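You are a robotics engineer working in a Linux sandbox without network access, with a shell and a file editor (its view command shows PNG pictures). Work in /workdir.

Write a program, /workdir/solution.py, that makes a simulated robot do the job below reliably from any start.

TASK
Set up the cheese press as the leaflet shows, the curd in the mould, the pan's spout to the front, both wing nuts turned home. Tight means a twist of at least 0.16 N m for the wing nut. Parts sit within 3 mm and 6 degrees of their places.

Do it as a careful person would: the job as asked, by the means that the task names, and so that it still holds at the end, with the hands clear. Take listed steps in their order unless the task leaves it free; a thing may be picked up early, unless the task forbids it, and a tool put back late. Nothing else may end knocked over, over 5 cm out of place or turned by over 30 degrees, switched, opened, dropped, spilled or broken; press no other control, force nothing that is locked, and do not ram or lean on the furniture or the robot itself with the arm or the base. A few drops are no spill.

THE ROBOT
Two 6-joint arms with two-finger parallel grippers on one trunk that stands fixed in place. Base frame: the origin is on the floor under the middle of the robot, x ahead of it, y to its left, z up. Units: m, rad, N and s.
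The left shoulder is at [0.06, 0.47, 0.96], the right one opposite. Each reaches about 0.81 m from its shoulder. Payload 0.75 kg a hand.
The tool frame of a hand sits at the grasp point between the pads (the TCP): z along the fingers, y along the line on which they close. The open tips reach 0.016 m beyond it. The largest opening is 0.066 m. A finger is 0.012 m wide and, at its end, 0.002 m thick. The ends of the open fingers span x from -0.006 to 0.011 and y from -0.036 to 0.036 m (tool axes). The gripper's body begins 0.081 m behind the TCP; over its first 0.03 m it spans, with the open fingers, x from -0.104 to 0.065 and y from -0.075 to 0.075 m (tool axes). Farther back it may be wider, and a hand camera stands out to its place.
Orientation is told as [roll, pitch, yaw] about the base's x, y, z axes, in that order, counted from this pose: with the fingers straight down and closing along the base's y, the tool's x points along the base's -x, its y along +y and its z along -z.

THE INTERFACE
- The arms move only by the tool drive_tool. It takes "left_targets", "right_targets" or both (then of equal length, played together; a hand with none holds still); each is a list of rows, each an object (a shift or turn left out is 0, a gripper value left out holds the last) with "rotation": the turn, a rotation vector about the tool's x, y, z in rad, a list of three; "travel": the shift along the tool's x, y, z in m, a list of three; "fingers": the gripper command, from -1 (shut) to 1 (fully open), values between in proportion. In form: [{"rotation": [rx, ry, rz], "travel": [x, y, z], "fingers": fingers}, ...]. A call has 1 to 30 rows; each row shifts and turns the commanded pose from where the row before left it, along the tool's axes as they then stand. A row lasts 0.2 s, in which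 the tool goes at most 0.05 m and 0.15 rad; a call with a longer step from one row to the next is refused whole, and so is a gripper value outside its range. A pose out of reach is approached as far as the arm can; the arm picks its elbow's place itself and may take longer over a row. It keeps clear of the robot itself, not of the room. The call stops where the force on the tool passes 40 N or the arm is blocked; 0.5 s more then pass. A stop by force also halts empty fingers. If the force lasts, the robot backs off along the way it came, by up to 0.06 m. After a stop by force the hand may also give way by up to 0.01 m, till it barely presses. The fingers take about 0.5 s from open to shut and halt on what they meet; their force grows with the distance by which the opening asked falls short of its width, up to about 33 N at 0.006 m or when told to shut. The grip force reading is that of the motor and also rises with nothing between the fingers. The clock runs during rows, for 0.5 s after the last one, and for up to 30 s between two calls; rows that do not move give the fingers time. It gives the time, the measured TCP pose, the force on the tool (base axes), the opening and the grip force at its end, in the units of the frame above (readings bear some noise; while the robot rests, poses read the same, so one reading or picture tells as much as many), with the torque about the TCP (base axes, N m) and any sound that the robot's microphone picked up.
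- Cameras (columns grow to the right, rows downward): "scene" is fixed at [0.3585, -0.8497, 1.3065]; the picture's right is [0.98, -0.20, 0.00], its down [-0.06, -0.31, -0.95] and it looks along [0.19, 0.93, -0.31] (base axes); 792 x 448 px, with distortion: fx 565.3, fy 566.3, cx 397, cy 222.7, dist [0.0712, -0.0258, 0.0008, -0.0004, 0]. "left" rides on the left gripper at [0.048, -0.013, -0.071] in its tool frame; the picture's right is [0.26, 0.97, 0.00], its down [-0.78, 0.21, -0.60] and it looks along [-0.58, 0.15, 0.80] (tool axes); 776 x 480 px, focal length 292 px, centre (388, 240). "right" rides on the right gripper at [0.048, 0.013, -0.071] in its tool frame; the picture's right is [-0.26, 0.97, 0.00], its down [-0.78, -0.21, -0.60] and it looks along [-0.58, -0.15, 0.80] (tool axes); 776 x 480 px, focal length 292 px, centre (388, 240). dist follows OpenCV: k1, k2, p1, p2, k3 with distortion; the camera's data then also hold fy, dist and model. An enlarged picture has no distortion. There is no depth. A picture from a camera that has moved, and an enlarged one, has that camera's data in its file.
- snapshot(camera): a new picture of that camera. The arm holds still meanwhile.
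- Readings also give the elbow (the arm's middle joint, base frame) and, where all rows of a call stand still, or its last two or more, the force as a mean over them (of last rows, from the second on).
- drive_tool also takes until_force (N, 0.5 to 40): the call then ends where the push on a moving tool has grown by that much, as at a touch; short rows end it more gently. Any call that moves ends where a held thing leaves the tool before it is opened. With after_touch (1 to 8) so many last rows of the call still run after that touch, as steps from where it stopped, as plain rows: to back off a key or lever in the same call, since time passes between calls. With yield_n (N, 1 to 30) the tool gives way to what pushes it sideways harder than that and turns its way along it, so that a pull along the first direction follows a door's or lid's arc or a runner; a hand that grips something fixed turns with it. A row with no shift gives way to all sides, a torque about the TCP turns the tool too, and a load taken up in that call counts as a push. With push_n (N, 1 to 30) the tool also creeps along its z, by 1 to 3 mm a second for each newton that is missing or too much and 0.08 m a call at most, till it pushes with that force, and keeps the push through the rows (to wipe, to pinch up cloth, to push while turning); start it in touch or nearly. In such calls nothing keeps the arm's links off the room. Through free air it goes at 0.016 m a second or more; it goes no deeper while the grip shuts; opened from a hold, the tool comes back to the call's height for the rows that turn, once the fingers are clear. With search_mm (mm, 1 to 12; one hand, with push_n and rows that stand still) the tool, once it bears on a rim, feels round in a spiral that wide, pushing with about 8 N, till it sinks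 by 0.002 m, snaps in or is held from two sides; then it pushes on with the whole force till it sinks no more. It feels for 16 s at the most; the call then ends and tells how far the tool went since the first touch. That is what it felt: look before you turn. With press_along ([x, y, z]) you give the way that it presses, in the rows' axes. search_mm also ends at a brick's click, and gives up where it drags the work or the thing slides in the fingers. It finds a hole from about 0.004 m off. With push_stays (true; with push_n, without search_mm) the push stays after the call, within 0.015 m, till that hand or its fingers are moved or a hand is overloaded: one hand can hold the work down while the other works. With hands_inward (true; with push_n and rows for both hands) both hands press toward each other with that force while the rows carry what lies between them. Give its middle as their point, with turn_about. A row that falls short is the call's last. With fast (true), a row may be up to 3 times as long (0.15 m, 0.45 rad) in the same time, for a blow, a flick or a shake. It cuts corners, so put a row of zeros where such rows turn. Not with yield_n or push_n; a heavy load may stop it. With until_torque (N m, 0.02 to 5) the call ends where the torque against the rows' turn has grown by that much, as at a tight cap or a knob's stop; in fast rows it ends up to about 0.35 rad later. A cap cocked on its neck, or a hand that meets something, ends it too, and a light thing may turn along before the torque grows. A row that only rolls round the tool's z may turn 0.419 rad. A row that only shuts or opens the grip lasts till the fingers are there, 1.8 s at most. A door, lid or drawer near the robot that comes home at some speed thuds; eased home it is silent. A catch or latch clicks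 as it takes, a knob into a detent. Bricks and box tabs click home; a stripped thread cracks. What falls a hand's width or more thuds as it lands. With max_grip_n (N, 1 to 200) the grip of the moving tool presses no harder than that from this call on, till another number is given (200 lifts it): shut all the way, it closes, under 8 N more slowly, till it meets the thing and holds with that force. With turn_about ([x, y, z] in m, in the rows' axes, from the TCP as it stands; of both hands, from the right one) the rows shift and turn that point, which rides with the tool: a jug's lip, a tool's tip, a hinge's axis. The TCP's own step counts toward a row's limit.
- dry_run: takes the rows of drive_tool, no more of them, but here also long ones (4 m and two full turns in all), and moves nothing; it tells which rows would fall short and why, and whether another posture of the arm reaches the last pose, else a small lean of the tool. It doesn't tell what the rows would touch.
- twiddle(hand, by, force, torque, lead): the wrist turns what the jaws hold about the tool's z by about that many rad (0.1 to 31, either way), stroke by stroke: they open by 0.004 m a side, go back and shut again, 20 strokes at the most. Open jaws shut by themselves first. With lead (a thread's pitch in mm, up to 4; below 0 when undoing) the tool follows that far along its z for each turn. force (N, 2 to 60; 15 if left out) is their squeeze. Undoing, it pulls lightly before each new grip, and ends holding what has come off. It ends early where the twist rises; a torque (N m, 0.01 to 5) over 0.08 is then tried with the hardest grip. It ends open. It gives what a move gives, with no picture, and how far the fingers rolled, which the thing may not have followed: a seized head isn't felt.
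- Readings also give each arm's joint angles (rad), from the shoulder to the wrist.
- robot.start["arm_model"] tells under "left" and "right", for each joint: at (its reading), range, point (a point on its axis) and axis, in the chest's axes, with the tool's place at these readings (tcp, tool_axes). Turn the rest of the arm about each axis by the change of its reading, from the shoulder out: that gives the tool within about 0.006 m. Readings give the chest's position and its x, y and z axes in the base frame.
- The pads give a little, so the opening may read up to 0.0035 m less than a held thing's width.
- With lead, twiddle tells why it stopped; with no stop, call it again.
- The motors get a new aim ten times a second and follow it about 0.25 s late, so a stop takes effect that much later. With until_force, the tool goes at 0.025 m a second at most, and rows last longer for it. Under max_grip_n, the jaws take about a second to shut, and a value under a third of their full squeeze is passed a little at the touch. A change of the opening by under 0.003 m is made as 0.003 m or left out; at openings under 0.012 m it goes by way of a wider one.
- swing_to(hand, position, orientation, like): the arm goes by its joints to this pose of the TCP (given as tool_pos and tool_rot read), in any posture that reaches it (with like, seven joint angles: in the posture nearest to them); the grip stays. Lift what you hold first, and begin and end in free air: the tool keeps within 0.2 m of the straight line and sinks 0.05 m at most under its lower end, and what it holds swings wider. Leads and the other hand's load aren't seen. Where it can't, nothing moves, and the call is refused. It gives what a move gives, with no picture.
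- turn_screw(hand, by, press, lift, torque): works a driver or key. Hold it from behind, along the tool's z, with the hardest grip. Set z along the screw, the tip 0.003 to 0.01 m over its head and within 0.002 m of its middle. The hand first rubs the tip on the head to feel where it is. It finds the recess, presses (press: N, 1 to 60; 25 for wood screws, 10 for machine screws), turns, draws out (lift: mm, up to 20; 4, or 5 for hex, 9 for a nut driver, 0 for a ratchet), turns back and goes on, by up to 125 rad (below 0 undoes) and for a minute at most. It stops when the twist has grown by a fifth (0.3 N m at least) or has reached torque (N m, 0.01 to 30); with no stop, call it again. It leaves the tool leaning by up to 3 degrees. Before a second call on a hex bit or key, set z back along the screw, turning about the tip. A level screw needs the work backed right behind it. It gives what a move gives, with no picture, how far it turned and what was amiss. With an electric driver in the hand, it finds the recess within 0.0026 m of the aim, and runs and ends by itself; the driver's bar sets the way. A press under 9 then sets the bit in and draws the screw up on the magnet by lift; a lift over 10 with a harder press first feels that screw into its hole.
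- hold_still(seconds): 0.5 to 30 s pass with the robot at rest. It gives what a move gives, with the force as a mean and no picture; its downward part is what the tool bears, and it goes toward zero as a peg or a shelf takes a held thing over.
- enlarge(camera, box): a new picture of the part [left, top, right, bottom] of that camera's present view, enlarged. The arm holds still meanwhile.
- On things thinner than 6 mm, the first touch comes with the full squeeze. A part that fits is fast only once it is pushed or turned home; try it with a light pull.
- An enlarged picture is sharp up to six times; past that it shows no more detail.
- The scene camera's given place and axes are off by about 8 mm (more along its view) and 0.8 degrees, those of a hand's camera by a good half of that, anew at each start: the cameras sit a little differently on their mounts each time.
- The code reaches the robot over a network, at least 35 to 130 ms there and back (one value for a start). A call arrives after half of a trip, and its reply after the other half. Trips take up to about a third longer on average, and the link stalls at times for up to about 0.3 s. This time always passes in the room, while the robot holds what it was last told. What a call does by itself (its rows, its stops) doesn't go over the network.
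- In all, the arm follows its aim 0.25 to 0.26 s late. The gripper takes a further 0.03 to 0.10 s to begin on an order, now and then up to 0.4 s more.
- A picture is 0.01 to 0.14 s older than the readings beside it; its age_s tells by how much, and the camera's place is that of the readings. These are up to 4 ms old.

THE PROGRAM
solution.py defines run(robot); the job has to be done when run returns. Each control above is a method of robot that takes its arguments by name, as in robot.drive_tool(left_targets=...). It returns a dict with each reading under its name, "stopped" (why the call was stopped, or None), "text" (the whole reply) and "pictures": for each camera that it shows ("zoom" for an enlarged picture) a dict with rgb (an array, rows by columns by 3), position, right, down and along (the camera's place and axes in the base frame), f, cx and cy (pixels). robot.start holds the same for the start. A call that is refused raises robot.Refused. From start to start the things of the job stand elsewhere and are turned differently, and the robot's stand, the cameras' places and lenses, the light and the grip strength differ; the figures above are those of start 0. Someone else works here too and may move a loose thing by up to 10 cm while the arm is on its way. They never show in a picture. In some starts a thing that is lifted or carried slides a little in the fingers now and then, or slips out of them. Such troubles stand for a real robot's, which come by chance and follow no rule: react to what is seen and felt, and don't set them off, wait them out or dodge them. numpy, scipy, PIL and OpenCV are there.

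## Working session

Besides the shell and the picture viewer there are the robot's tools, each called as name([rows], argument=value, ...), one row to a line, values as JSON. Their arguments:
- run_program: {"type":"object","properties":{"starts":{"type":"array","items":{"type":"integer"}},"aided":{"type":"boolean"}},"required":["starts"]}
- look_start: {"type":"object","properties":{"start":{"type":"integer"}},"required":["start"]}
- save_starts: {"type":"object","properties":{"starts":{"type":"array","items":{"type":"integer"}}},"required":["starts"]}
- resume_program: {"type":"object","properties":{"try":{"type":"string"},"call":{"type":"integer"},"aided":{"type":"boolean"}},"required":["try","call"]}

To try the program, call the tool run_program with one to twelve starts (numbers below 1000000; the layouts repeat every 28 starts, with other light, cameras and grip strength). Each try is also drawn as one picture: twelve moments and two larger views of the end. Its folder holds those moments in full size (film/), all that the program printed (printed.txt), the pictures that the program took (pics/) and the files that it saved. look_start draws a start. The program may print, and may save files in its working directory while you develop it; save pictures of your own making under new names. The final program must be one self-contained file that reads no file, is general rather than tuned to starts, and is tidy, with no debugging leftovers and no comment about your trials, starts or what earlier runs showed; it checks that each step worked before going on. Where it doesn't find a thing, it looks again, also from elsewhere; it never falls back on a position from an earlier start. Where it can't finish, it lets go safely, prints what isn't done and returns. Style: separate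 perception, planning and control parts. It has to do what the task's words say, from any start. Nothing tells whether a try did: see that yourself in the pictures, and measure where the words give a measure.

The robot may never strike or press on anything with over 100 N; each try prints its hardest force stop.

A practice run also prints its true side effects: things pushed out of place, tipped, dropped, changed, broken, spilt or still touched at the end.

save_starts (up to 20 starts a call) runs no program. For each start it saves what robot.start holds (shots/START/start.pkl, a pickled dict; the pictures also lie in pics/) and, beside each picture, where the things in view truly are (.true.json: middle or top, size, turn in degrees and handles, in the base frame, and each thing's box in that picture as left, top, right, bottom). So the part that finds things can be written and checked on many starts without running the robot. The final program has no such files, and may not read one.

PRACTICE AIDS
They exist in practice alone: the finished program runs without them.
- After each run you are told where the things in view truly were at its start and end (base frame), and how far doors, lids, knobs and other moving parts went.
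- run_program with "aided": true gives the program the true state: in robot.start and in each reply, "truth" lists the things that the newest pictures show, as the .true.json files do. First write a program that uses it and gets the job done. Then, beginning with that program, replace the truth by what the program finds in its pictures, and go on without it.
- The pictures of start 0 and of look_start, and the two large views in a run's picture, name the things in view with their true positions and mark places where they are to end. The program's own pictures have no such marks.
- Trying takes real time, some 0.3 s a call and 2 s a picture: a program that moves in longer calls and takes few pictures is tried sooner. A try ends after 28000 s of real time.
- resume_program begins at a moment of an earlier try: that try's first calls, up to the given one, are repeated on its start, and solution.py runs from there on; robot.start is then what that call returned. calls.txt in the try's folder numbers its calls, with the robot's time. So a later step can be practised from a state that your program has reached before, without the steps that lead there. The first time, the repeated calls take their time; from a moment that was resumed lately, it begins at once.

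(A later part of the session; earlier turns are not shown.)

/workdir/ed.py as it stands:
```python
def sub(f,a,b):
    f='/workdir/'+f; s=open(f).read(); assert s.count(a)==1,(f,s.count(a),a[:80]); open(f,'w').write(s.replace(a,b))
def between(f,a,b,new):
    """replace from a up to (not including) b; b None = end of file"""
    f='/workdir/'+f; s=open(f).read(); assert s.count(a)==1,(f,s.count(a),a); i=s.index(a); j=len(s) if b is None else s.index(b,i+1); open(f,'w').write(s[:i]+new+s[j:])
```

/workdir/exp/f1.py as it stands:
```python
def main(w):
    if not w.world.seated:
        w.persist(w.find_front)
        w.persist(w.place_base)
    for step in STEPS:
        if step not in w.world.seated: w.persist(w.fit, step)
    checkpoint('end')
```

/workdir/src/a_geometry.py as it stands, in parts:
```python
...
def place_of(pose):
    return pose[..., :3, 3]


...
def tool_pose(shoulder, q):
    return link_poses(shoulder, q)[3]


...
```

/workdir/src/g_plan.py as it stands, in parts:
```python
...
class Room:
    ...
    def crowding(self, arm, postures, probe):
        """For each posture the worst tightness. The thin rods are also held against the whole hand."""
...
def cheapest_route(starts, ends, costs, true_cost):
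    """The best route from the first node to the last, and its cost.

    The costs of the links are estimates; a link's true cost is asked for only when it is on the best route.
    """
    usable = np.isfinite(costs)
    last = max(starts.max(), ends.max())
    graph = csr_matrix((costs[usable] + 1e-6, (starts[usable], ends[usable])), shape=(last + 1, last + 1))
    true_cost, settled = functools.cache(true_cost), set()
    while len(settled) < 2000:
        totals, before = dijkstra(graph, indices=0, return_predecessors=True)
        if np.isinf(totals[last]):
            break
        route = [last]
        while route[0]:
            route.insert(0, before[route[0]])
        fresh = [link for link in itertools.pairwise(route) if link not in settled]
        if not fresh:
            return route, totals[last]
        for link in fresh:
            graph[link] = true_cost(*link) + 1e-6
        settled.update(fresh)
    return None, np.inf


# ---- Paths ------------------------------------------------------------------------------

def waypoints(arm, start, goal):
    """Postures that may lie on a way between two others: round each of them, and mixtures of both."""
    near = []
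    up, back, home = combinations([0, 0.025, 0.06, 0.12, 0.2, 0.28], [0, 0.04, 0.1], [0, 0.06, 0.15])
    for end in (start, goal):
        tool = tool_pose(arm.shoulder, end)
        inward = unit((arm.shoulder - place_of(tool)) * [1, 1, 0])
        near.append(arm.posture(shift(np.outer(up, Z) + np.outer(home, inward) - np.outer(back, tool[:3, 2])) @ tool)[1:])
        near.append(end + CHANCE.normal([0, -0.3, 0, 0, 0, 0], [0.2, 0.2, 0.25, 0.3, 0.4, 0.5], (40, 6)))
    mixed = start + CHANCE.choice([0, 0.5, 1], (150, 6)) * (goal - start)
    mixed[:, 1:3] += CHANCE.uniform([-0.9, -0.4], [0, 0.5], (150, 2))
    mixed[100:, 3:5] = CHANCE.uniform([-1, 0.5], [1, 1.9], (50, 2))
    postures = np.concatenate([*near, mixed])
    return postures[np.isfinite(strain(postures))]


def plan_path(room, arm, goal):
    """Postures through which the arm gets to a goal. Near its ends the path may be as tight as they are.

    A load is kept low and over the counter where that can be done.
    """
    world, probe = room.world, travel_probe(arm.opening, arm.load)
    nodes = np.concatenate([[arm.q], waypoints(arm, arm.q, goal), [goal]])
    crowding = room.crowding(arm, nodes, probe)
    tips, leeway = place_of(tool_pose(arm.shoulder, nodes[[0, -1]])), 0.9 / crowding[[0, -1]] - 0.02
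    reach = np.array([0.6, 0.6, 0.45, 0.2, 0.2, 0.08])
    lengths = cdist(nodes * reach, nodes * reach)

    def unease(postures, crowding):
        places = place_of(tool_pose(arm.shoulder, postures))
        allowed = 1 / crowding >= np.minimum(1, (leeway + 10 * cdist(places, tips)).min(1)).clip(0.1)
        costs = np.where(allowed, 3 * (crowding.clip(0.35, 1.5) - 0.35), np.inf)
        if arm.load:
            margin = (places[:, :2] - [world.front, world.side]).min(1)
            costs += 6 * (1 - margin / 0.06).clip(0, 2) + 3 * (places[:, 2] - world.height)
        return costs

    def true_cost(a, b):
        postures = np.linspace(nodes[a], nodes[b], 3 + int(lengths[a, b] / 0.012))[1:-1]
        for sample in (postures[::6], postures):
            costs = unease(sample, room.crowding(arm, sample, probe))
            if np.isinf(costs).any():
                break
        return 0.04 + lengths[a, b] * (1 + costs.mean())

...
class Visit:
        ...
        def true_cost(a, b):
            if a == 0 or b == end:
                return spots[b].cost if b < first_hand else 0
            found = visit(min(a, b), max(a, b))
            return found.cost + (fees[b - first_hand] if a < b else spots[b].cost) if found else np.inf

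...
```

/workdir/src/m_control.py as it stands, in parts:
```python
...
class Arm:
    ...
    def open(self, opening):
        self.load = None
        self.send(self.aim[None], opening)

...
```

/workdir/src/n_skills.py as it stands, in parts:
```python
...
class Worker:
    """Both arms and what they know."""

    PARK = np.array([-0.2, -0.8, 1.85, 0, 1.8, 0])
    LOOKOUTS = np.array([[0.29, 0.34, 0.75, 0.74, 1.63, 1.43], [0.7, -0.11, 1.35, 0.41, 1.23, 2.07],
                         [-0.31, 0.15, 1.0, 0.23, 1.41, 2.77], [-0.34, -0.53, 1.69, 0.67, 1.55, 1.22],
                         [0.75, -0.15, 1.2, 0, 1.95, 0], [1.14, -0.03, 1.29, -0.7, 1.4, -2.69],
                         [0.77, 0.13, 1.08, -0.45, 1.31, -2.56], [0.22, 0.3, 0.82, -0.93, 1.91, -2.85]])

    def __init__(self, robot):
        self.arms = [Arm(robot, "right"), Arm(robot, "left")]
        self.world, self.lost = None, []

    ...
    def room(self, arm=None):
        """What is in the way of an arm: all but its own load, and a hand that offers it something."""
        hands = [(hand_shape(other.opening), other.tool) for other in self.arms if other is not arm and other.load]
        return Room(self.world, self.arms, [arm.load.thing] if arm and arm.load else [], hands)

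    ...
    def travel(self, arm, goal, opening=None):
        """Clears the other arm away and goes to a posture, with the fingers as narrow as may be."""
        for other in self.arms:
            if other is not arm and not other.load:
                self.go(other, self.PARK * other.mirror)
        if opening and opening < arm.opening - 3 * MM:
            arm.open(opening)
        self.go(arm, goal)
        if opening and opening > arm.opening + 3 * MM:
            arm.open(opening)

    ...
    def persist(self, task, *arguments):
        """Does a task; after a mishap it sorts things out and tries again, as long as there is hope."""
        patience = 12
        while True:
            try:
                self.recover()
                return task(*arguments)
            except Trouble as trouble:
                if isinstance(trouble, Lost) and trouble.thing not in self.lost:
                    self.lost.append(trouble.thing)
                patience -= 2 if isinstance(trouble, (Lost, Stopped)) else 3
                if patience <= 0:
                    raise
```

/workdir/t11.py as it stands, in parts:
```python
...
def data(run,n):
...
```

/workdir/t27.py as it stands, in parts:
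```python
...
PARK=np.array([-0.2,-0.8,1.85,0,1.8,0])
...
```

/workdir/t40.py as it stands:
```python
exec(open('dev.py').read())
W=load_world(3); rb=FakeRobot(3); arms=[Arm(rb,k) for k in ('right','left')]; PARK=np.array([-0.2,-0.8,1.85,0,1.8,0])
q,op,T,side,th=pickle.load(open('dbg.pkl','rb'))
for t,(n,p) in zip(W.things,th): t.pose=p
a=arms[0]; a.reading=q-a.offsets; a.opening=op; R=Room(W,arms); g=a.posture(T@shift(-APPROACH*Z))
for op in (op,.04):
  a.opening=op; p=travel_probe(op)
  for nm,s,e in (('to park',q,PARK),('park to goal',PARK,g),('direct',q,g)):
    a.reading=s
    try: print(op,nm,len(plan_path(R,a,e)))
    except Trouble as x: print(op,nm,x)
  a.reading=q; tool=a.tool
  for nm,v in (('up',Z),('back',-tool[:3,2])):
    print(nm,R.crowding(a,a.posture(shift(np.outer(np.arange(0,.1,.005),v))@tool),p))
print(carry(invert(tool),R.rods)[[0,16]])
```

```bash
cd /workdir && cat ed.py && python3 - <<'E'
from ed import *
sub('src/g_plan.py','''# ---- Paths ------------------------------------------------------------------------------
''','''# ---- Paths ------------------------------------------------------------------------------

PARKED = np.array([-0.2, -0.8, 1.85, 0, 1.8, 0])

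''')
sub('src/g_plan.py','''    postures = np.concatenate([*near, mixed])
''','''    drawn_in = [np.r_[end[0], PARKED[1:3], wrist[3:]] for end in (start, goal) for wrist in (end, PARKED)]
    postures = np.concatenate([*near, mixed, drawn_in, [PARKED * arm.mirror]])
''')
sub('src/g_plan.py','''round each of them, and mixtures of both."""''','''round each of them, mixtures of both, and drawn in."""''')
sub('src/n_skills.py','''    PARK = np.array([-0.2, -0.8, 1.85, 0, 1.8, 0])
''','')
s=open('src/n_skills.py').read().replace('self.PARK *','PARKED *'); open('src/n_skills.py','w').write(s)
E
grep -n "PARK" exp/harness.txt exp/f1.py; python3 t40.py | grep direct; sed -i 's/while len(settled) < 2000:/while len(settled) < 2000:/' src/g_plan.py; (timeout 560 python3 t27.py 3 5 6 9 > o1.txt &  timeout 560 python3 t27.py 0 1 14 17 > o2.txt; wait); cat o1.txt o2.txt
```

```text
def sub(f,a,b):
    f='/workdir/'+f; s=open(f).read(); assert s.count(a)==1,(f,s.count(a),a[:80]); open(f,'w').write(s.replace(a,b))
def between(f,a,b,new):
    """replace from a up to (not including) b; b None = end of file"""
    f='/workdir/'+f; s=open(f).read(); assert s.count(a)==1,(f,s.count(a),a); i=s.index(a); j=len(s) if b is None else s.index(b,i+1); open(f,'w').write(s[:i]+new+s[j:])
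exp/harness.txt:92:                a.swing(np.r_[a.q[0], a.q[1] - 0.3, a.q[2:4], 1.9, a.q[5]]); a.go([w.PARK * a.mirror])
0.031 direct no free way for the right arm
0.04 direct 2
== 3 base [ 0.51 -0.04] -90 -> [ 0.39 -0.02] -75 cost 0.0 front 0.28 6s
  drags ['l100', 'r60', 'l30'] left 2 5s
   pan ['l l-40 c0.7', 'l l-40 c0.7'] [1, 2] 1+3s
   grid ['l l-9 c0.5', 'l l-9@(51,37) c0.6', 'l l30@(51,37) c0.4', 'l l30 c0.8 d5'] [3, 1, 1, 1] 4+2s
   mould ['l l40 c0.4', 'l l40 c0.4'] [3, 3] 0+2s
   curd ['l l59 c0.5', 'l l60 c0.5 d40'] [3, 2] 2+2s
   follower ['l l49 c0.5', 'l l50 c0.6'] [3, 2] 0+2s
   pusher ['r l-39 c0.4', 'r l-40 c0.4'] [1, 2] 0+2s
   bar ['r l50 c0.8', 'r l50 c1.3 d30'] [4, 2] 0+2s
   TROUBLE spring no free way for the right arm 0 ['r l59 c0.4', 'r l60 c0.5'] 3s
   TROUBLE spring no free way for the right arm 0 ['r l39 c0.4', 'r l40 c0.4'] 4s
   washer ['r l50 c0.6', 'r l50 c1.2'] [2, 2] 1+1s
   washer ['r l40 c0.4', 'r l40 c0.4'] [2, 1] 0+1s
   nut ['r l-29 c0.4', 'r l60 c0.4'] [2, 1] 0+1s
   nut ['r l-1 c0.5', 'r l90 c0.6'] [2, 1] 0+1s
   strokes left 45.0 260.0 0.3
   strokes right 55.0 0.0 0.3
== 5 base [0.53 0.13] -83 -> [0.41 0.13] -83 cost 0.0 front 0.32 4s
  drags ['l100', 'l100'] left 9 1s
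   pan ['l l-30 c0.4', 'l l-30 c0.5'] [1, 1] 1+2s
   grid ['l l10 c1.2', 'l l10 c0.7 d5'] [2, 1] 2+1s
   mould ['l l0 c0.4', 'l l0 c0.4'] [4, 2] 0+2s
   curd ['l l9 c0.4', 'l l10 c0.5 d35'] [3, 1] 4+2s
   follower ['l l10 c0.4', 'l l10 c0.4'] [2, 1] 0+1s
   pusher ['r l70 c0.5', 'r l70 c0.5'] [1, 3] 1+3s
   TROUBLE bar no free way for the left arm 2 ['r l43 c1.2', 'r l40@(35,-12) c0.7 AIR', 'l l-89@(35,-12) c0.6 AIR', 'l l-89 c0.7'] 5s
   spring ['l l29 c0.4', 'l l30 c0.4'] [2, 1] 0+1s
   spring ['r l60 c0.4', 'r l59 c0.4'] [1, 1] 0+1s
   washer ['r l30 c0.4', 'r l30@(40,-5) c2.0', 'l l40@(40,-5) c2.0', 'l l40 c0.4'] [1, 2, 2, 1] 21+1s
   washer ['r l50 c0.6', 'r l50 c0.9'] [1, 2] 0+0s
   nut ['r l20 c0.4', 'r l19@(44,-12) c0.4', 'l l49@(44,-12) c0.7', 'l l-40 c0.4'] [1, 2, 3, 1] 1+2s
   nut ['r l59 c0.7', 'r l59 c0.4'] [1, 1] 0+0s
   strokes left 29.999999999999996 270.0 0.3
   strokes left 65.0 260.0 0.4
== 6 base [0.58 0.16] 178 -> [0.44 0.16] -151 cost 0.0 front 0.29 3s
  clear grid ['l l10 c0.4', 'l l9 c0.4 d0'] 2s
  clear pusher ['l l51 c1.6', 'l l-39 c0.4'] 4s
  drags ['l99', 'l59', 'l45'] left 8 1s
   pan ['l l-18 c0.4', 'l l-20 c0.7'] [1, 1] 1+3s
   grid ['l l20 c0.4', 'l l20 c0.4 d5'] [1, 2] 2+1s
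   mould ['l l10 c0.4', 'l l10 c0.4'] [2, 5] 0+3s
   curd ['l l20 c0.4', 'l l20 c0.5 d35'] [2, 2] 5+2s
   follower ['l l5 c0.4', 'l l10 c0.5'] [2, 3] 0+1s
   pusher ['l l20 c0.4', 'l l20 c0.5'] [2, 1] 0+0s
   bar ['r l-30 c0.6', 'r l-30@(44,-8) c0.4', 'l l50@(44,-8) c0.4', 'l l50 c0.8 d30'] [1, 3, 3, 1] 1+1s
   spring ['r l10 c0.4', 'r l9@(37,-7) c0.4', 'l l40@(37,-7) c0.4', 'l l40 c0.4'] [1, 1, 2, 1] 2+1s
   spring ['r l60 c0.4', 'r l60 c2.0'] [1, 2] 0+1s
   washer ['r l10 c0.4', 'r l9@(41,-7) c0.4', 'l l40@(41,-7) c0.4', 'l l40 c0.4'] [1, 1, 3, 1] 11+1s
   washer ['r l59 c0.8', 'r l60 c1.0'] [1, 2] 0+0s
   nut ['l l17 c1.9', 'l l99 c0.7'] [2, 1] 0+2s
   nut ['r l60 c0.6', 'r l60 c1.4'] [1, 1] 0+0s
   strokes left 55.0 280.0 0.3
   strokes left 45.0 260.0 0.3
== 9 base [0.44 0.14] 154 -> [0.42 0.14] -160 cost 0.0 front 0.27 3s
  drags ['l80', 'l99', 'l30'] left 5 2s
   pan ['l l-30 c0.4', 'l l-30 c0.4'] [1, 1] 1+1s
   grid ['l l40 c0.4', 'l l40 c0.5'] [2, 2] 0+1s
   mould ['l l9 c0.4', 'l l10 c0.4'] [2, 2] 0+1s
   curd ['l l19 c0.4', 'l l20 c0.5 d35'] [2, 3] 6+2s
   follower ['l l10 c0.4', 'l l10 c0.5'] [2, 3] 0+2s
   pusher ['l l50 c0.4', 'l l50 c0.4'] [3, 1] 0+2s
   bar ['r l-29 c0.4', 'r l-30@(44,-7) c0.7', 'l l50@(44,-7) c0.4', 'l l50 c0.5 d30'] [1, 2, 2, 2] 5+2s
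   spring ['l l60 c0.7', 'l l60 c0.4'] [2, 1] 0+1s
   spring ['r l59 c0.5', 'r l60 c0.9'] [1, 2] 0+1s
   washer ['r l-9 c0.4', 'r l-9@(35,-3) c0.7', 'l l40@(35,-3) c0.6', 'l l40 c0.4'] [1, 1, 3, 1] 24+1s
   washer ['r l50 c1.2', 'r l50 c2.2'] [1, 1] 0+0s
   nut ['r l-29 c0.4', 'r l-30@(36,-5) c0.4', 'l l-39@(36,-5) c0.4', 'l l50 c0.4'] [1, 3, 2, 1] 1+1s
   nut ['r l59 c0.5', 'r l60 c0.6'] [1, 1] 0+0s
   strokes left 55.0 280.0 0.3
   strokes left 45.0 260.0 0.3
== 0 base [0.56 0.15] -113 -> [0.48 0.13] -98 cost 0.0 front 0.37 5s
  drags ['l100', 'l30'] left 4 5s
   pan ['l l40 c0.5', 'l l40 c0.4'] [1, 1] 0+4s
   grid ['l l40 c0.4', 'l l40 c0.5'] [3, 3] 0+4s
   mould ['l l19 c0.4', 'l l20 c0.4'] [3, 2] 0+1s
   curd ['l l29 c0.4', 'l l30 c0.5 d35'] [2, 1] 2+2s
   follower ['l l29 c0.4', 'l l30 c0.5'] [2, 1] 0+1s
   pusher ['l l49 c0.6', 'l l50 c0.4'] [3, 1] 0+1s
   TROUBLE bar no free way for the left arm 2 ['r l50 c1.7', 'r l50@(41,-12) c0.9 AIR', 'l l-89@(41,-12) c0.8 AIR', 'l l-89 c0.6'] 6s
   spring ['l l59 c1.2', 'l l60 c0.4'] [3, 1] 0+1s
   spring ['r l-26 c0.4', 'r l70 c0.6'] [1, 1] 0+0s
   washer ['r l20 c0.4', 'r l20@(40,-4) c1.6', 'l l40@(40,-4) c1.6', 'l l40 c0.4'] [1, 1, 2, 1] 10+1s
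   washer ['r l30 c0.4', 'r l30@(40,-11) c1.6', 'l l50@(40,-11) c1.7', 'l l50 c0.4'] [1, 2, 2, 1] 12+1s
   nut ['r l21 c0.4', 'r l19@(39,-4) c0.4', 'l l45@(39,-4) c0.7', 'l l45@(48,44) c0.5', 'l l-39@(48,44) c0.4', 'l l50 c0.4'] [1, 1, 2, 4, 2, 1] 1+2s
   nut ['r l60 c0.6', 'r l60 c0.7'] [1, 1] 0+0s
   strokes left 45.0 280.0 0.3
   strokes left 65.0 260.0 0.7
== 1 base [0.54 0.09] -178 -> [0.38 0.03] -88 cost 0.0 front 0.28 3s
  clear pusher ['l l51 c0.4', 'l l-39 c0.4'] 2s
  drags ['l100', 'l100', 'r80', 'l99', 'r45', 'l19'] left 6 4s
   pan ['l l-30 c0.5', 'l l-30 c0.5'] [1, 1] 1+2s
   grid ['l l19 c0.4', 'l l20 c0.4 d5'] [2, 1] 1+3s
   mould ['l l29 c0.4', 'l l30 c0.4'] [3, 4] 0+2s
   curd ['l l29 c0.4', 'l l30 c0.7 d35'] [2, 3] 3+1s
   follower ['l l-36 c0.4', 'l l-40 c0.4'] [3, 3] 0+3s
   pusher ['l l50 c0.4', 'l l50 c0.4'] [3, 1] 0+3s
   bar ['r l50 c0.4', 'r l50 c1.0 d30'] [2, 2] 0+2s
   TROUBLE spring no free way for the right arm 0 ['r l69 c1.0', 'r l70 c0.9'] 3s
   TROUBLE spring no free way for the right arm 0 ['r l39 c0.4', 'r l40 c0.4'] 3s
   washer ['r l40 c0.4', 'r l40@(56,0) c2.1', 'l l50@(56,0) c1.8', 'l l50 c0.4'] [2, 1, 1, 1] 15+1s
   washer ['r l40 c0.4', 'r l40 c0.4'] [1, 1] 0+0s
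   nut ['r l-20 c0.4', 'r l70 c0.7'] [1, 1] 0+1s
   nut ['r l40 c0.4', 'r l40 c0.4'] [2, 1] 0+1s
   strokes left 45.0 260.0 0.3
   strokes right 55.0 0.0 0.3
== 14 base [ 0.56 -0.08] -90 -> [ 0.46 -0.06] -90 cost 0.0 front 0.38 3s
  clear spring ['r l-23 c0.4', 'r l59 c0.5 d0'] 4s
  drags ['l79', 'r80'] left 6 1s
   pan ['l l50 c0.6', 'l l50 c1.4'] [2, 1] 0+4s
   grid ['l l50 c0.6', 'l l50@(65,65) c0.4', 'l l40@(65,65) c0.4', 'l l40 c1.4 d5'] [4, 2, 2, 1] 4+6s
   mould ['l l49 c0.4', 'l l50 c0.5'] [3, 5] 0+1s
   curd ['l l69 c0.5', 'l l70 c0.5 d40'] [3, 2] 1+2s
   follower ['l l59 c0.9', 'l l59 c0.8 d5'] [3, 3] 0+3s
   pusher ['r l47 c0.6', 'r l46@(47,-45) c0.5', 'r l-33@(47,-45) c0.4', 'r l59 c0.4'] [2, 2, 3, 1] 1+2s
   bar ['r l12 c0.8', 'r l0@(49,-51) c0.4', 'r l50@(49,-51) c1.2', 'r l50 c0.9 d30'] [3, 2, 2, 1] 3+3s
   TROUBLE spring no free way for the right arm 0 ['r l59 c0.5', 'r l59 c0.9'] 4s
   spring ['r l39 c0.4', 'r l40 c0.4'] [2, 1] 0+1s
   TROUBLE washer no way to bring the washer to its place 1 ['r l39 c0.4', 'r l40 c0.4'] 23s
   washer ['r l30 c0.4', 'r l30 c0.6'] [2, 1] 0+0s
   nut ['r l22 c0.4', 'r l-70 c0.5'] [2, 1] 0+1s
   nut ['r l39 c0.7', 'r l40 c0.4'] [2, 1] 0+0s
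   strokes left 65.0 260.0 0.9
   strokes right 55.0 350.0 0.3
== 17 base [ 0.48 -0.04] -7 -> [ 0.4  -0.06] -7 cost 0.0 front 0.27 3s
  drags ['r80', 'r20'] left 2 1s
   pan ['l l29 c0.5', 'l l30 c0.4'] [1, 1] 0+2s
   grid ['l l50 c0.6', 'l l59 c0.5'] [2, 3] 0+1s
   mould ['l l40 c0.4', 'l l40 c0.4'] [2, 4] 0+3s
   curd ['l l49 c0.4', 'l l50 c0.4 d40'] [2, 2] 1+1s
   follower ['l l34 c0.4', 'l l50 c0.4'] [1, 1] 0+1s
   pusher ['r l-29 c0.4', 'r l-30 c0.5'] [1, 1] 0+0s
   bar ['r l49 c0.4', 'r l50 c1.3 d30'] [2, 2] 0+1s
   spring ['r l39 c0.4', 'r l40 c0.4'] [2, 1] 0+1s
   spring ['r l6 c0.4', 'r l-59 c0.5'] [2, 1] 0+1s
   washer ['r l30 c0.4', 'r l30 c0.4'] [1, 1] 0+1s
   washer ['r l50 c0.8', 'r l50 c0.4'] [2, 1] 0+0s
   nut ['r l39 c0.4', 'r l40 c0.4'] [1, 1] 0+1s
   nut ['r l-31 c0.4', 'r l59 c0.4'] [2, 1] 0+0s
   strokes right 45.0 10.0 0.3
   strokes right 65.0 350.0 0.7
```

```bash
cd /workdir && python3 - <<'E'
from ed import *
between('src/g_plan.py','''    crowding = room.crowding(arm, nodes, probe)
    tips, leeway''','''        if arm.load:
            margin =''','''    crowding = room.crowding(arm, nodes, probe)
    tips, ends_room = place_of(tool_pose(arm.shoulder, nodes[[0, -1]])), 0.9 / crowding[[0, -1]] - 0.02
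    reach = np.array([0.6, 0.6, 0.45, 0.2, 0.2, 0.08])
    lengths = cdist(nodes * reach, nodes * reach)

    def unease(postures, crowding):
        places = place_of(tool_pose(arm.shoulder, postures))
        away = cdist(places, tips)
        wanted, needed = (ends_room + 10 * away).min(1).clip(0.1, 1), (ends_room + 2 * away).min(1).clip(0.1, 0.6)
        costs = 3 * (crowding.clip(0.35, 1.5) - 0.35) + 100 * np.maximum(wanted - 1 / crowding, 0)
        costs[1 / crowding < needed] = np.inf
''')
sub('src/g_plan.py','''    while len(settled) < 2000:
        totals, before''','''    while True:
        totals, before''')
sub('src/g_plan.py','''        if np.isinf(totals[last]):
            break
''','''        if np.isinf(totals[last]):
            return None, np.inf
''')
sub('src/g_plan.py','''        for link in fresh:
            graph[link] = true_cost(*link) + 1e-6
        settled.update(fresh)
    return None, np.inf
''','''        settled.update(fresh)
        if len(settled) > 1500:
            graph.data[:], fresh = np.inf, settled
        for link in fresh:
            graph[link] = true_cost(*link) + 1e-6
''')
sub('src/g_plan.py','''    The costs of the links are estimates; a link's true cost is asked for only when it is on the best route.
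''','''    The costs of the links are estimates; a link's true cost is asked for only when it is on the best route,
    and after very many of them the search makes do with those that it knows.
''')
sub('exp/harness.txt','w.PARK *','PARKED *')
E
python3 t40.py | grep direct;  (timeout 560 python3 t27.py 3 5 14 > o1.txt &  timeout 560 python3 t27.py 0 1 2 4 > o2.txt; wait); grep -h "==\|TROUB\|bar\|spring" o1.txt o2.txt
```

```text
0.031 direct 2
0.04 direct 2
== 3 base [ 0.51 -0.04] -90 -> [ 0.39 -0.02] -75 cost 0.0 front 0.28 4s
   bar ['r l50 c0.8', 'r l50 c1.3 d30'] [4, 2] 0+2s
   spring ['r l59 c0.4', 'r l60 c0.5'] [2, 1] 0+1s
   spring ['r l39 c0.4', 'r l40 c0.4'] [2, 1] 0+0s
== 5 base [0.53 0.13] -83 -> [0.41 0.13] -83 cost 0.0 front 0.32 3s
   bar ['r l43 c1.2', 'r l40@(35,-12) c0.7 AIR', 'l l-89@(35,-12) c0.6 AIR', 'l l-89 c0.7'] [3, 1, 3, 3] 3+3s
   TROUBLE spring no free way for the left arm 0 ['l l29 c0.4', 'l l30 c0.4'] 4s
   TROUBLE spring no free way for the left arm 0 ['r l60 c0.4', 'r l59 c0.4'] 3s
   TROUBLE washer no free way for the left arm 0 ['r l30 c0.4', 'r l30@(39,-8) c1.9', 'l l40@(39,-8) c2.0', 'l l40 c0.4'] 21s
== 14 base [ 0.56 -0.08] -90 -> [ 0.46 -0.06] -90 cost 0.0 front 0.38 3s
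  clear spring ['r l-23 c0.4', 'r l59 c0.5 d0'] 4s
   bar ['r l50 c2.2', 'r l50@(63,-11) c0.9', 'r l40@(63,-11) c0.6', 'r l40@(42,6) c0.7 AIR', 'l l-89@(42,6) c0.6 AIR', 'l l-89 c0.7'] [4, 2, 1, 3, 3, 2] 2+4s
   spring ['r l59 c0.5', 'r l59 c0.9'] [1, 1] 0+2s
   spring ['r l39 c0.4', 'r l40 c0.4'] [2, 1] 0+0s
   TROUBLE washer no way to bring the washer to its place 1 ['r l39 c0.4', 'r l40 c0.4'] 26s
== 0 base [0.56 0.15] -113 -> [0.48 0.13] -98 cost 0.0 front 0.37 4s
   bar ['r l50 c1.7', 'r l50@(41,-12) c0.9 AIR', 'l l-89@(41,-12) c0.8 AIR', 'l l-89 c0.6'] [2, 1, 2, 2] 3+2s
   TROUBLE spring no free way for the left arm 0 ['l l59 c1.2', 'l l60 c0.4'] 3s
   TROUBLE spring no free way for the left arm 0 ['r l-26 c0.4', 'r l70 c0.6'] 3s
   TROUBLE washer no free way for the left arm 0 ['r l20 c0.4', 'r l20@(40,-4) c1.6', 'l l40@(40,-4) c1.6', 'l l40 c0.4'] 12s
   TROUBLE washer no free way for the left arm 0 ['r l30 c0.4', 'r l30@(40,-2) c1.6', 'l l50@(40,-2) c1.7', 'l l50 c0.4'] 16s
   TROUBLE nut no free way for the left arm 0 ['r l1 c0.4', 'r l0@(47,-18) c0.5', 'r l49@(47,-18) c0.4', 'r l-39@(45,-10) c0.4', 'l l59@(45,-10) c1.1', 'l l60 c0.4'] 3s
   TROUBLE nut no free way for the left arm 0 ['r l60 c0.6', 'r l60 c0.7'] 3s
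== 1 base [0.54 0.09] -178 -> [0.38 0.03] -88 cost 0.0 front 0.28 3s
   bar ['r l50 c0.4', 'r l50 c1.0 d30'] [2, 3] 0+2s
   spring ['r l69 c1.0', 'r l70 c0.9'] [3, 1] 0+2s
   spring ['r l39 c0.4', 'r l40 c0.4'] [4, 1] 0+1s
== 2 base [0.57 0.11] -90 -> [0.39 0.11] -105 cost 0.0 front 0.28 3s
   bar ['r l59 c1.2', 'r l59 c0.9 d30'] [2, 1] 0+0s
   spring ['l l59 c0.7', 'l l59 c0.4'] [2, 1] 0+1s
   spring ['r l51 c0.4', 'r l50 c0.4'] [1, 1] 0+0s
== 4 base [ 0.58 -0.12] 173 -> [ 0.42 -0.08] 173 cost 0.0 front 0.27 4s
   bar ['r l50 c0.6', 'r l50 c0.6 d30'] [2, 2] 0+1s
   spring ['r l49 c0.5', 'r l50 c0.5'] [2, 1] 0+1s
   spring ['r l28 c0.4', 'r l30 c0.4'] [2, 1] 0+0s
```

```bash
cd /workdir && cat src/b_models.py src/f_world.py
```

```text
# ---- The hand, in the tool frame --------------------------------------------------------

FULL_OPENING = 0.066
PICTURE_SIZE, FOCAL_LENGTH = np.array([776, 480]), 292.0
CAMERA_MOUNT = {"left": nudge(np.array([0.04806, -0.01282, -0.07036, -0.54401, -0.4187, 1.26392])),
                "right": nudge(np.array([0.04806, 0.01274, -0.07101, -0.44755, -0.5824, 1.75929]))}
FINGER_TIP = np.array([3.9, 0, 16.1]) * MM

# A finger's corners as (x, distance out from the jaw, z).
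FINGER_BLADE = ([(x, out, 16.1) for x in (-1.1, 8.9) for out in (0, 2)]
                + [(x, out, -40) for x in (-21.3, 19.6) for out in (5.6, 26.2)])
FINGER_ROOT = [(x, out, z) for x, z in ((-21, -38), (19, -38), (-28, -62), (31, -52), (22, -84), (-26, -84))
               for out in (5, 33)]
FINGER_EDGES = np.array([[(8.59, 2.05, 16.1), (18.04, 21.88, -30)], [(8.9, 0, 16.1), (17.53, 5.05, -30)],
                         [(-1.12, 0, 16.06), (-21.27, 5.52, -40)], [(8.9, 0, 16.1), (-1.12, 0, 16.06)],
                         [(2.35, 1.88, -1.25), (7.74, 5.05, -30)], [(2.35, 1.88, -1.25), (-11.16, 5.52, -40)]])
HAND_BODY = [box((-30, 28), (-75, 75), (-110, -81)), box((-105, -45), (-23, 23), (-132, -81)),
             box((42, 65), (-26, 26), (-100, -72)), box((-45, 30), (-30, 30), (-200, -110))]
HAND_CORNERS = np.concatenate([solid.corners for solid in HAND_BODY])


def both_fingers(corners, opening):
    return [(np.array(corners) + [0, opening / MM / 2, 0]) * [1, side, 1] for side in (1, -1)]


@functools.lru_cache(64)
def fingers_shape(opening):
    return Shape(*[Hull(corners) for piece in (FINGER_BLADE, FINGER_ROOT) for corners in both_fingers(piece, opening)])


def hand_shape(opening):
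    return Shape(*fingers_shape(opening).solids, *HAND_BODY)


class FingerEdges:
    """The sharp edges of the open fingers, which the hand's camera always sees."""
    centre, radius = np.array([0, 0, -0.01]), 0.04

    def __init__(self, opening):
        self.lines = np.concatenate(both_fingers(FINGER_EDGES, opening)) * MM

    def edges(self, _eye, step):
        return along_lines(self.lines[:, 0], self.lines[:, 1], step)

    @staticmethod
    def entry(_eye, rays):
        return np.full(len(rays), np.inf)


# ---- The parts; each stands on the origin of its frame ----------------------------------

ROD_X, ROD_TOP, BASE_TOP = 0.095, 0.235, 0.028
WING = [(8, 3.3), (18, 8), (23, 17), (23, 20.5), (19.3, 24), (15.4, 23.7), (8, 14.2)]

PLINTH, PLINTH_ROOM = slab(240, 160, 2, 28, 12), Shape(slab(280, 200, -10, 60, 30))
PLINTH_RIM = along_lines(*PLINTH.ends[(PLINTH.ends[..., 2] < 3 * MM).all(1)].swapaxes(0, 1), 8 * MM)[0] + 5 * MM * Z
RODS = [Lathe([(0, 0), (7.2, 0), (7.2, 6.5), (3.8, 6.5), (3.8, 206), (3, 207), (0, 207)], (x, 0, 28)) for x in (-95, 95)]
PEGS = [Lathe([(0, 0), (3.5, 0), (3.5, 7), (1.5, 9.5), (0, 9.5)], (x, y, 28)) for x in (-45.7, 45.7) for y in (-45.7, 45.7)]
RESTS = Shape(*[box((-18, 18), (y - 8, y + 8), (10, 18)) for y in (-20, -85)])
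STAKES = Shape(*[Lathe([(0, 0), (3.5, 0), (3.5, 16), (0, 16)], (0, y, 10)) for y in (50, 110)])
UPRIGHT, ON_ITS_SIDE, UPSIDE_DOWN = turn(X, np.array([0, 90, 180]) * DEG)


@dataclass(eq=False)
class Kind:
    """A kind of thing. Its shape repeats after a turn by the period (0: round), and if reversible, upside down."""
    name: str
    material: str
    shape: Shape
    period: float = 0.0
    reversible: bool = False
    rests: tuple = (UPRIGHT,)


BASE = Kind("base", "wood", Shape(PLINTH, *RODS, *PEGS), math.pi)
PAN = Kind("pan", "pale", Shape(
    Lathe([(0, 0), (60, 0), (60, 18), (57.4, 18), (56.4, 16), (56.4, 3.5), (0, 3.5)]),
    box((-9, -7), (-88, -59), (1.5, 14.4)), box((7, 9), (-88, -59), (1.5, 14.4)), box((-7, 7), (-88, -59), (1.5, 4))),
    2 * math.pi)
GRID = Kind("grid", "green", Shape(
    Lathe([(0, 0), (55.5, 0), (55.5, 5), (45, 5), (45, 11.5), (42.3, 11.5), (40.6, 9), (40.6, 5), (0, 5)]),
    box((49, 53), (-10, 10), (5, 34))), 2 * math.pi)
MOULD = Kind("mould", "pale", Shape(Lathe([(36, 0), (39, 0), (39, 75), (36.7, 75), (36, 73)])),
             rests=(UPRIGHT, ON_ITS_SIDE))
CURD = Kind("curd", "curd", Shape(Lathe([(0, 0), (29, 0), (32, 4), (32, 51), (28, 55), (0, 55)])), reversible=True,
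            rests=(UPRIGHT, ON_ITS_SIDE))
FOLLOWER = Kind("follower", "blue", Shape(Lathe([(0, 0), (35.5, 0), (35.5, 10), (9, 10), (9, 26), (7, 28), (0, 28)])))
PUSHER = Kind("pusher", "wood", Shape(
    Lathe([(11, 0), (18, 0), (18, 50), (6, 50), (6, 62), (4, 64), (0, 64), (0, 21), (9.7, 21), (9.7, 1.5)])),
    rests=(UPRIGHT, ON_ITS_SIDE))
BAR = Kind("bar", "wood", Shape(slab(232, 36, 0, 20, 6), holes=[(5, -95, 0, 20), (5, 95, 0, 20), (6.5, 0, 0, 20)]),
           math.pi, reversible=True)
SPRING = Kind("spring", "coil", Shape(Lathe([(6.3, 0.4), (8.7, 0.4), (8.7, 39.6), (6.3, 39.6)])), reversible=True,
              rests=(UPRIGHT, ON_ITS_SIDE))
WASHER = Kind("washer", "dark", Shape(Lathe([(4.25, 0), (13, 0), (13, 5), (5, 5), (4.25, 4.2)])), reversible=True)
NUT = Kind("nut", "brass", Shape(Lathe([(5, 0), (9, 0), (9, 14), (5, 14), (4.2, 13), (4.2, 1)]),
                                 *[Hull([(side * x, y, z) for x, z in WING for y in (-2, 2)]) for side in (-1, 1)]),
           math.pi, rests=(UPRIGHT, ON_ITS_SIDE))
BOARD = Kind("board", "board", Shape(slab(270, 320, 0, 10, 15)), math.pi)


# ---- What is known of the workplace ------------------------------------------------------

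@dataclass(eq=False)
class Thing:
    kind: Kind
    pose: np.ndarray

    @property
    def body(self):
        return self.kind.shape, self.pose

    @property
    def centre(self):
        return carry(self.pose, self.kind.shape.centre)

    @property
    def corners(self):
        return carry(self.pose, self.kind.shape.corners)

    def distance(self, points):
        return self.kind.shape.distance(carry(invert(self.pose), points))


@dataclass
class Load:
    """A held thing: its pose in the tool frame, its width there and how well it was last seen."""
    thing: Thing
    pose: np.ndarray
    width: float
    support: float = 0.5


class World:
    """The counter, the things on it and the backdrop: the leaflet and whatever else stands behind the work."""
    BACKDROP_SLOPE = 0.4

    def __init__(self, height):
        self.height, self.things, self.fixtures = height, [], []
        self.seated = {}
        self.front, self.side = None, None
        self.chart, self.backdrop = None, None

    def all(self, kind):
        return [thing for thing in self.things if thing.kind is kind]

    @property
    def base(self):
        return self.all(BASE)[0]

    @property
    def press(self):
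        return [self.base, *self.seated.values()]

    def part(self, kind):
        return next(part for part in self.press if part.kind is kind)

    def move_press(self, pose):
        """Takes the parts that are seated along with the base."""
        move = pose @ invert(self.base.pose)
        for part in self.press:
            part.pose = move @ part.pose

    def with_pose(self, thing, pose):
        """A copy in which one thing stands elsewhere."""
        world = copy.copy(self)
        world.things = [Thing(other.kind, pose) if other is thing else other for other in self.things]
        return world

    def bodies(self, without=()):
        return [thing.body for thing in self.things if thing not in without] + self.fixtures

    def ground(self, points):
        """The height of the counter, board, rest or plinth under points."""
        points = np.atleast_2d(points)
        floors = [board.body for board in self.all(BOARD)] + [(PLINTH, base.pose) for base in self.all(BASE)]
        heights = np.full(len(points), self.height)
        for shape, pose in floors + [body for body in self.fixtures if body[0] is RESTS]:
            top = shape.corners[:, 2].max()
            probes = carry(invert(pose), points) * [1, 1, 0] + (top - MM) * Z
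            heights = np.where(shape.distance(probes) < 0, np.maximum(heights, self.height + top), heights)
        return heights

    def room_behind(self, points):
        """How far points are from the backdrop."""
        if self.backdrop is None:
            return np.ones(len(points))
        sheared = points[:, :2] - np.outer(points[:, 2] - self.height, [self.BACKDROP_SLOPE, 0])
        return map_coordinates(self.backdrop, self.chart.pixel(sheared).T[::-1], order=0, mode="nearest")

    def has_room_for(self, thing):
        """Whether a thing could be there: near the boards, before the backdrop and in no other thing."""
        centre = thing.centre[None]
        for other in self.things:
            solid = {BOARD: None, BASE: PLINTH}.get(other.kind, other.kind.shape.hull)
            if solid and Placed(solid, other.pose).distance(centre)[0] < (-5 if other.kind is BASE else 6) * MM:
                return False
        if self.backdrop is None:
            return centre[0, 0] < 0.7
        return (self.room_behind(centre)[0] > -0.05 and centre[0, 0] > self.front - 0.02
                and min(board.distance(centre)[0] for board in self.all(BOARD)) < 0.22)

    def chart_counter(self, survey):
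        """Finds the counter's edges, which are a little beyond the boards, and the backdrop."""
        self.chart, dark = survey.chart, survey.share("dark", 0)
        spots = np.dstack([self.chart.spots, np.full(self.chart.spots.shape[:2], self.height + 5 * MM)])
        x, y = spots[:, 0, 0], spots[0, :, 1]
        near, self.side = np.min([board.corners[:, :2].min(0) for board in self.all(BOARD)], 0)
        beyond = (np.median(dark[:, abs(y) < 0.3], axis=1) < 0.5) & (x < near - 0.01)
        self.front = np.clip(x[beyond].max(initial=0), near - 0.045, near - 0.012)
        known = np.min([thing.distance(spots.reshape(-1, 3)) for thing in self.things], 0).reshape(dark.shape) < 8 * MM
        behind = np.outer(x > min(board.centre[0] for board in self.all(BOARD)) + 0.135, y > self.side - 0.07)
        foreign = cv2.morphologyEx(np.uint8((dark < 0.25) & behind & ~known), cv2.MORPH_OPEN, np.ones((15, 15)))
        foreign = cv2.morphologyEx(np.maximum.accumulate(foreign, 0), cv2.MORPH_CLOSE, np.ones((1, 41)))
        self.backdrop = (distance_transform_edt(1 - foreign) - distance_transform_edt(foreign)) * self.chart.cell

    def chart_fixtures(self, survey):
        """One of the boards carries two rests and two stakes."""
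        wood = survey.share("wood", 20 * MM)
        marks = np.array([solid.corners.mean(0) for solid in STAKES.solids + RESTS.solids])
        marks = np.r_[marks[:2], marks[2:] + 16 * MM * X, marks[2:] - 16 * MM * X]
        poses = [board.pose @ turn(Z, angle) for board in self.all(BOARD) for angle in (0, math.pi)]
        pose = max(poses, key=lambda pose: np.median(map_coordinates(wood, survey.chart.pixel(carry(pose, marks)).T[::-1])))
        self.fixtures = [(RESTS, pose), (STAKES, pose)]


SURE, DOUBTFUL = 0.48, 0.25


def measure_afresh(world, shots, kind, pose):
    """Fits a thing from a rough guess; returns it with the share of its edges that were found."""
    shape, centre = kind.shape, carry(pose, kind.shape.centre)
    ground = world.ground(centre)[0]
    pose = shift((ground - world.height) * Z) @ pose
    views, others = best_views(shots, np.array([*centre[:2], ground + 0.01]), 5), world.bodies(world.all(BOARD))
    propped = world.ground(carry(pose, shape.corners * 1.1)).max() > ground and kind not in (BASE, BOARD)
    tilt = 10 * DEG if propped or slant(pose) > 1 else 1 * DEG
    reach = np.clip(shape.radius / 4, 6 * MM, 12 * MM)
    spread = np.r_[reach / 2, reach / 2, 4 * MM if propped else 1 * MM, tilt, tilt, 10 * DEG]
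    pose, support = fit_pose(views, shape, pose, spread, [reach, reach / 2, 3 * MM], others=others)
    if kind.period == 2 * math.pi:
        pose = max(pose @ turn(Z, circle(40)), key=lambda turned: edge_support(views, shape, turned, others))
    pose, support = fit_pose(views, shape, pose, spread / 2, np.array([4, 2, 1.5]) * MM, others=others)
    shown, whole = (sum(len(visible_edges(view, shape, pose, hiding)[0]) for view in views) for hiding in (others, ()))
    return Thing(kind, pose), support * min(1, len(views) / 2, 1.5 * shown / max(whole, 1))


def search(world, survey, kind, near=None):
    """Things of a kind that are not yet known, with their support: first the sure ones, then the doubtful."""
    doubtful = []
    for _, pose in sorted(survey.guesses(kind), key=lambda guess: -guess[0]):
        guess = Thing(kind, pose)
        if world.has_room_for(guess) and (near is None or norm(guess.centre[:2] - near[:2]) < 0.2):
            thing, support = measure_afresh(world, survey.shots, kind, pose)
            if support > SURE and world.has_room_for(thing):
                yield thing, support
            else:
                doubtful.append((thing, support))
            if len(doubtful) > 0.6 / kind.shape.radius:
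                break
    for thing, support in sorted(doubtful, key=lambda find: -find[1])[:4]:
        if support > DOUBTFUL and world.has_room_for(thing):
            yield thing, support


# ---- Keeping track of things ---------------------------------------------------------------

SEEN = 0.3


def doubt(across, upward, tilt, spin):
    """How far a pose may be off, from millimetres and degrees."""
    return np.array([across * MM, across * MM, upward * MM, tilt * DEG, tilt * DEG, spin * DEG])


def narrowing(reach):
    """Search widths that halve down to a millimetre."""
    return [*reach * MM / 2.0 ** np.arange(math.ceil(math.log2(reach))), MM]


def measure_thing(world, shots, thing, spread, reach):
    """Corrects the pose of a thing from pictures; false if they do not show it there.

    The pan's heading hangs on its shiny spout alone, so it is left to measure_heading.
    """
    others = world.bodies([thing, *world.all(BOARD), *[shot.arm.load.thing for shot in shots if shot.arm.load]])
    middle = shift(carry(thing.pose, thing.kind.shape.centre * Z))
    spread = spread * [1, 1, 1, 1, 1, thing.kind is not PAN]
    pose, support = seek_pose(shots, *thing.body, spread, narrowing(reach), middle, others)
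    if support > SEEN:
        thing.pose = pose
    return support > SEEN


def measure_heading(shots, thing, others):
    """Turns a round thing about its axis until its spout or tab lies where the pictures show it."""
    feature = Shape(*thing.kind.shape.solids[1:])
    turned = thing.pose @ turn(Z, np.arange(-30, 30.1, 0.75) * DEG)
    scores = [edge_support(shots, feature, pose, [(thing.kind.shape, pose), *others]) for pose in turned]
    thing.pose = turned[np.convolve(scores, [1, 2, 1], "same").argmax()]


def measure_press(world, shots, spread, reach, pivot=None):
    """Corrects the pose of the base with all that is seated on it; false if the pictures do not show it there."""
    whole = Shape(*[Placed(part.kind.shape, invert(world.base.pose) @ part.pose) for part in world.press])
    others = world.bodies([*world.press, *world.all(BOARD), *[shot.arm.load.thing for shot in shots if shot.arm.load]])
    pose, support = seek_pose(shots, whole, world.base.pose, spread, narrowing(reach), pivot, others)
    if support > SEEN:
        world.move_press(levelled(pose))
    return support > SEEN


def measure_load(shot, load):
    """Corrects the pose of a thing in the fingers; false if it is not seen."""
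    shape, views, pivot = load.thing.kind.shape, [shot.in_hand()], shift(FINGER_TIP - 4 * MM * Z)
    scale = np.repeat([MM, DEG], 3)
    pose, support = fit_pose(views, shape, load.pose, scale * [2, 1, 2, 2, 4, 2], narrowing(3), pivot)
    if support < max(SEEN, 0.9 * load.support):
        slid = seek_pose(views, shape, load.pose, scale * [5, 1, 5, 3, 10, 3], narrowing(10), pivot)
        pose, support = slid if slid[1] > support + 0.04 else (pose, support)
    if support > SEEN:
        load.pose, load.support = pose, support
    return support > SEEN


def lettering(shot, base, side):
    """How much busier the middle of a long side of the plinth is than its ends."""
    x, z = np.meshgrid(np.arange(-100, 100, 0.4), np.arange(9, 18, 0.4))
    points = carry(base.pose, np.stack([x, np.full_like(x, side * 80), z], -1) * MM)
    strip = shot.colours(shot.project(points)[0]).mean((0, 2))
    busy = abs(np.log(strip / np.convolve(strip, np.ones(15) / 15, "same")))
    return np.median(busy[abs(x[0]) < 48]) / np.median(busy[(abs(x[0]) > 60) & (abs(x[0]) < 95)])
```

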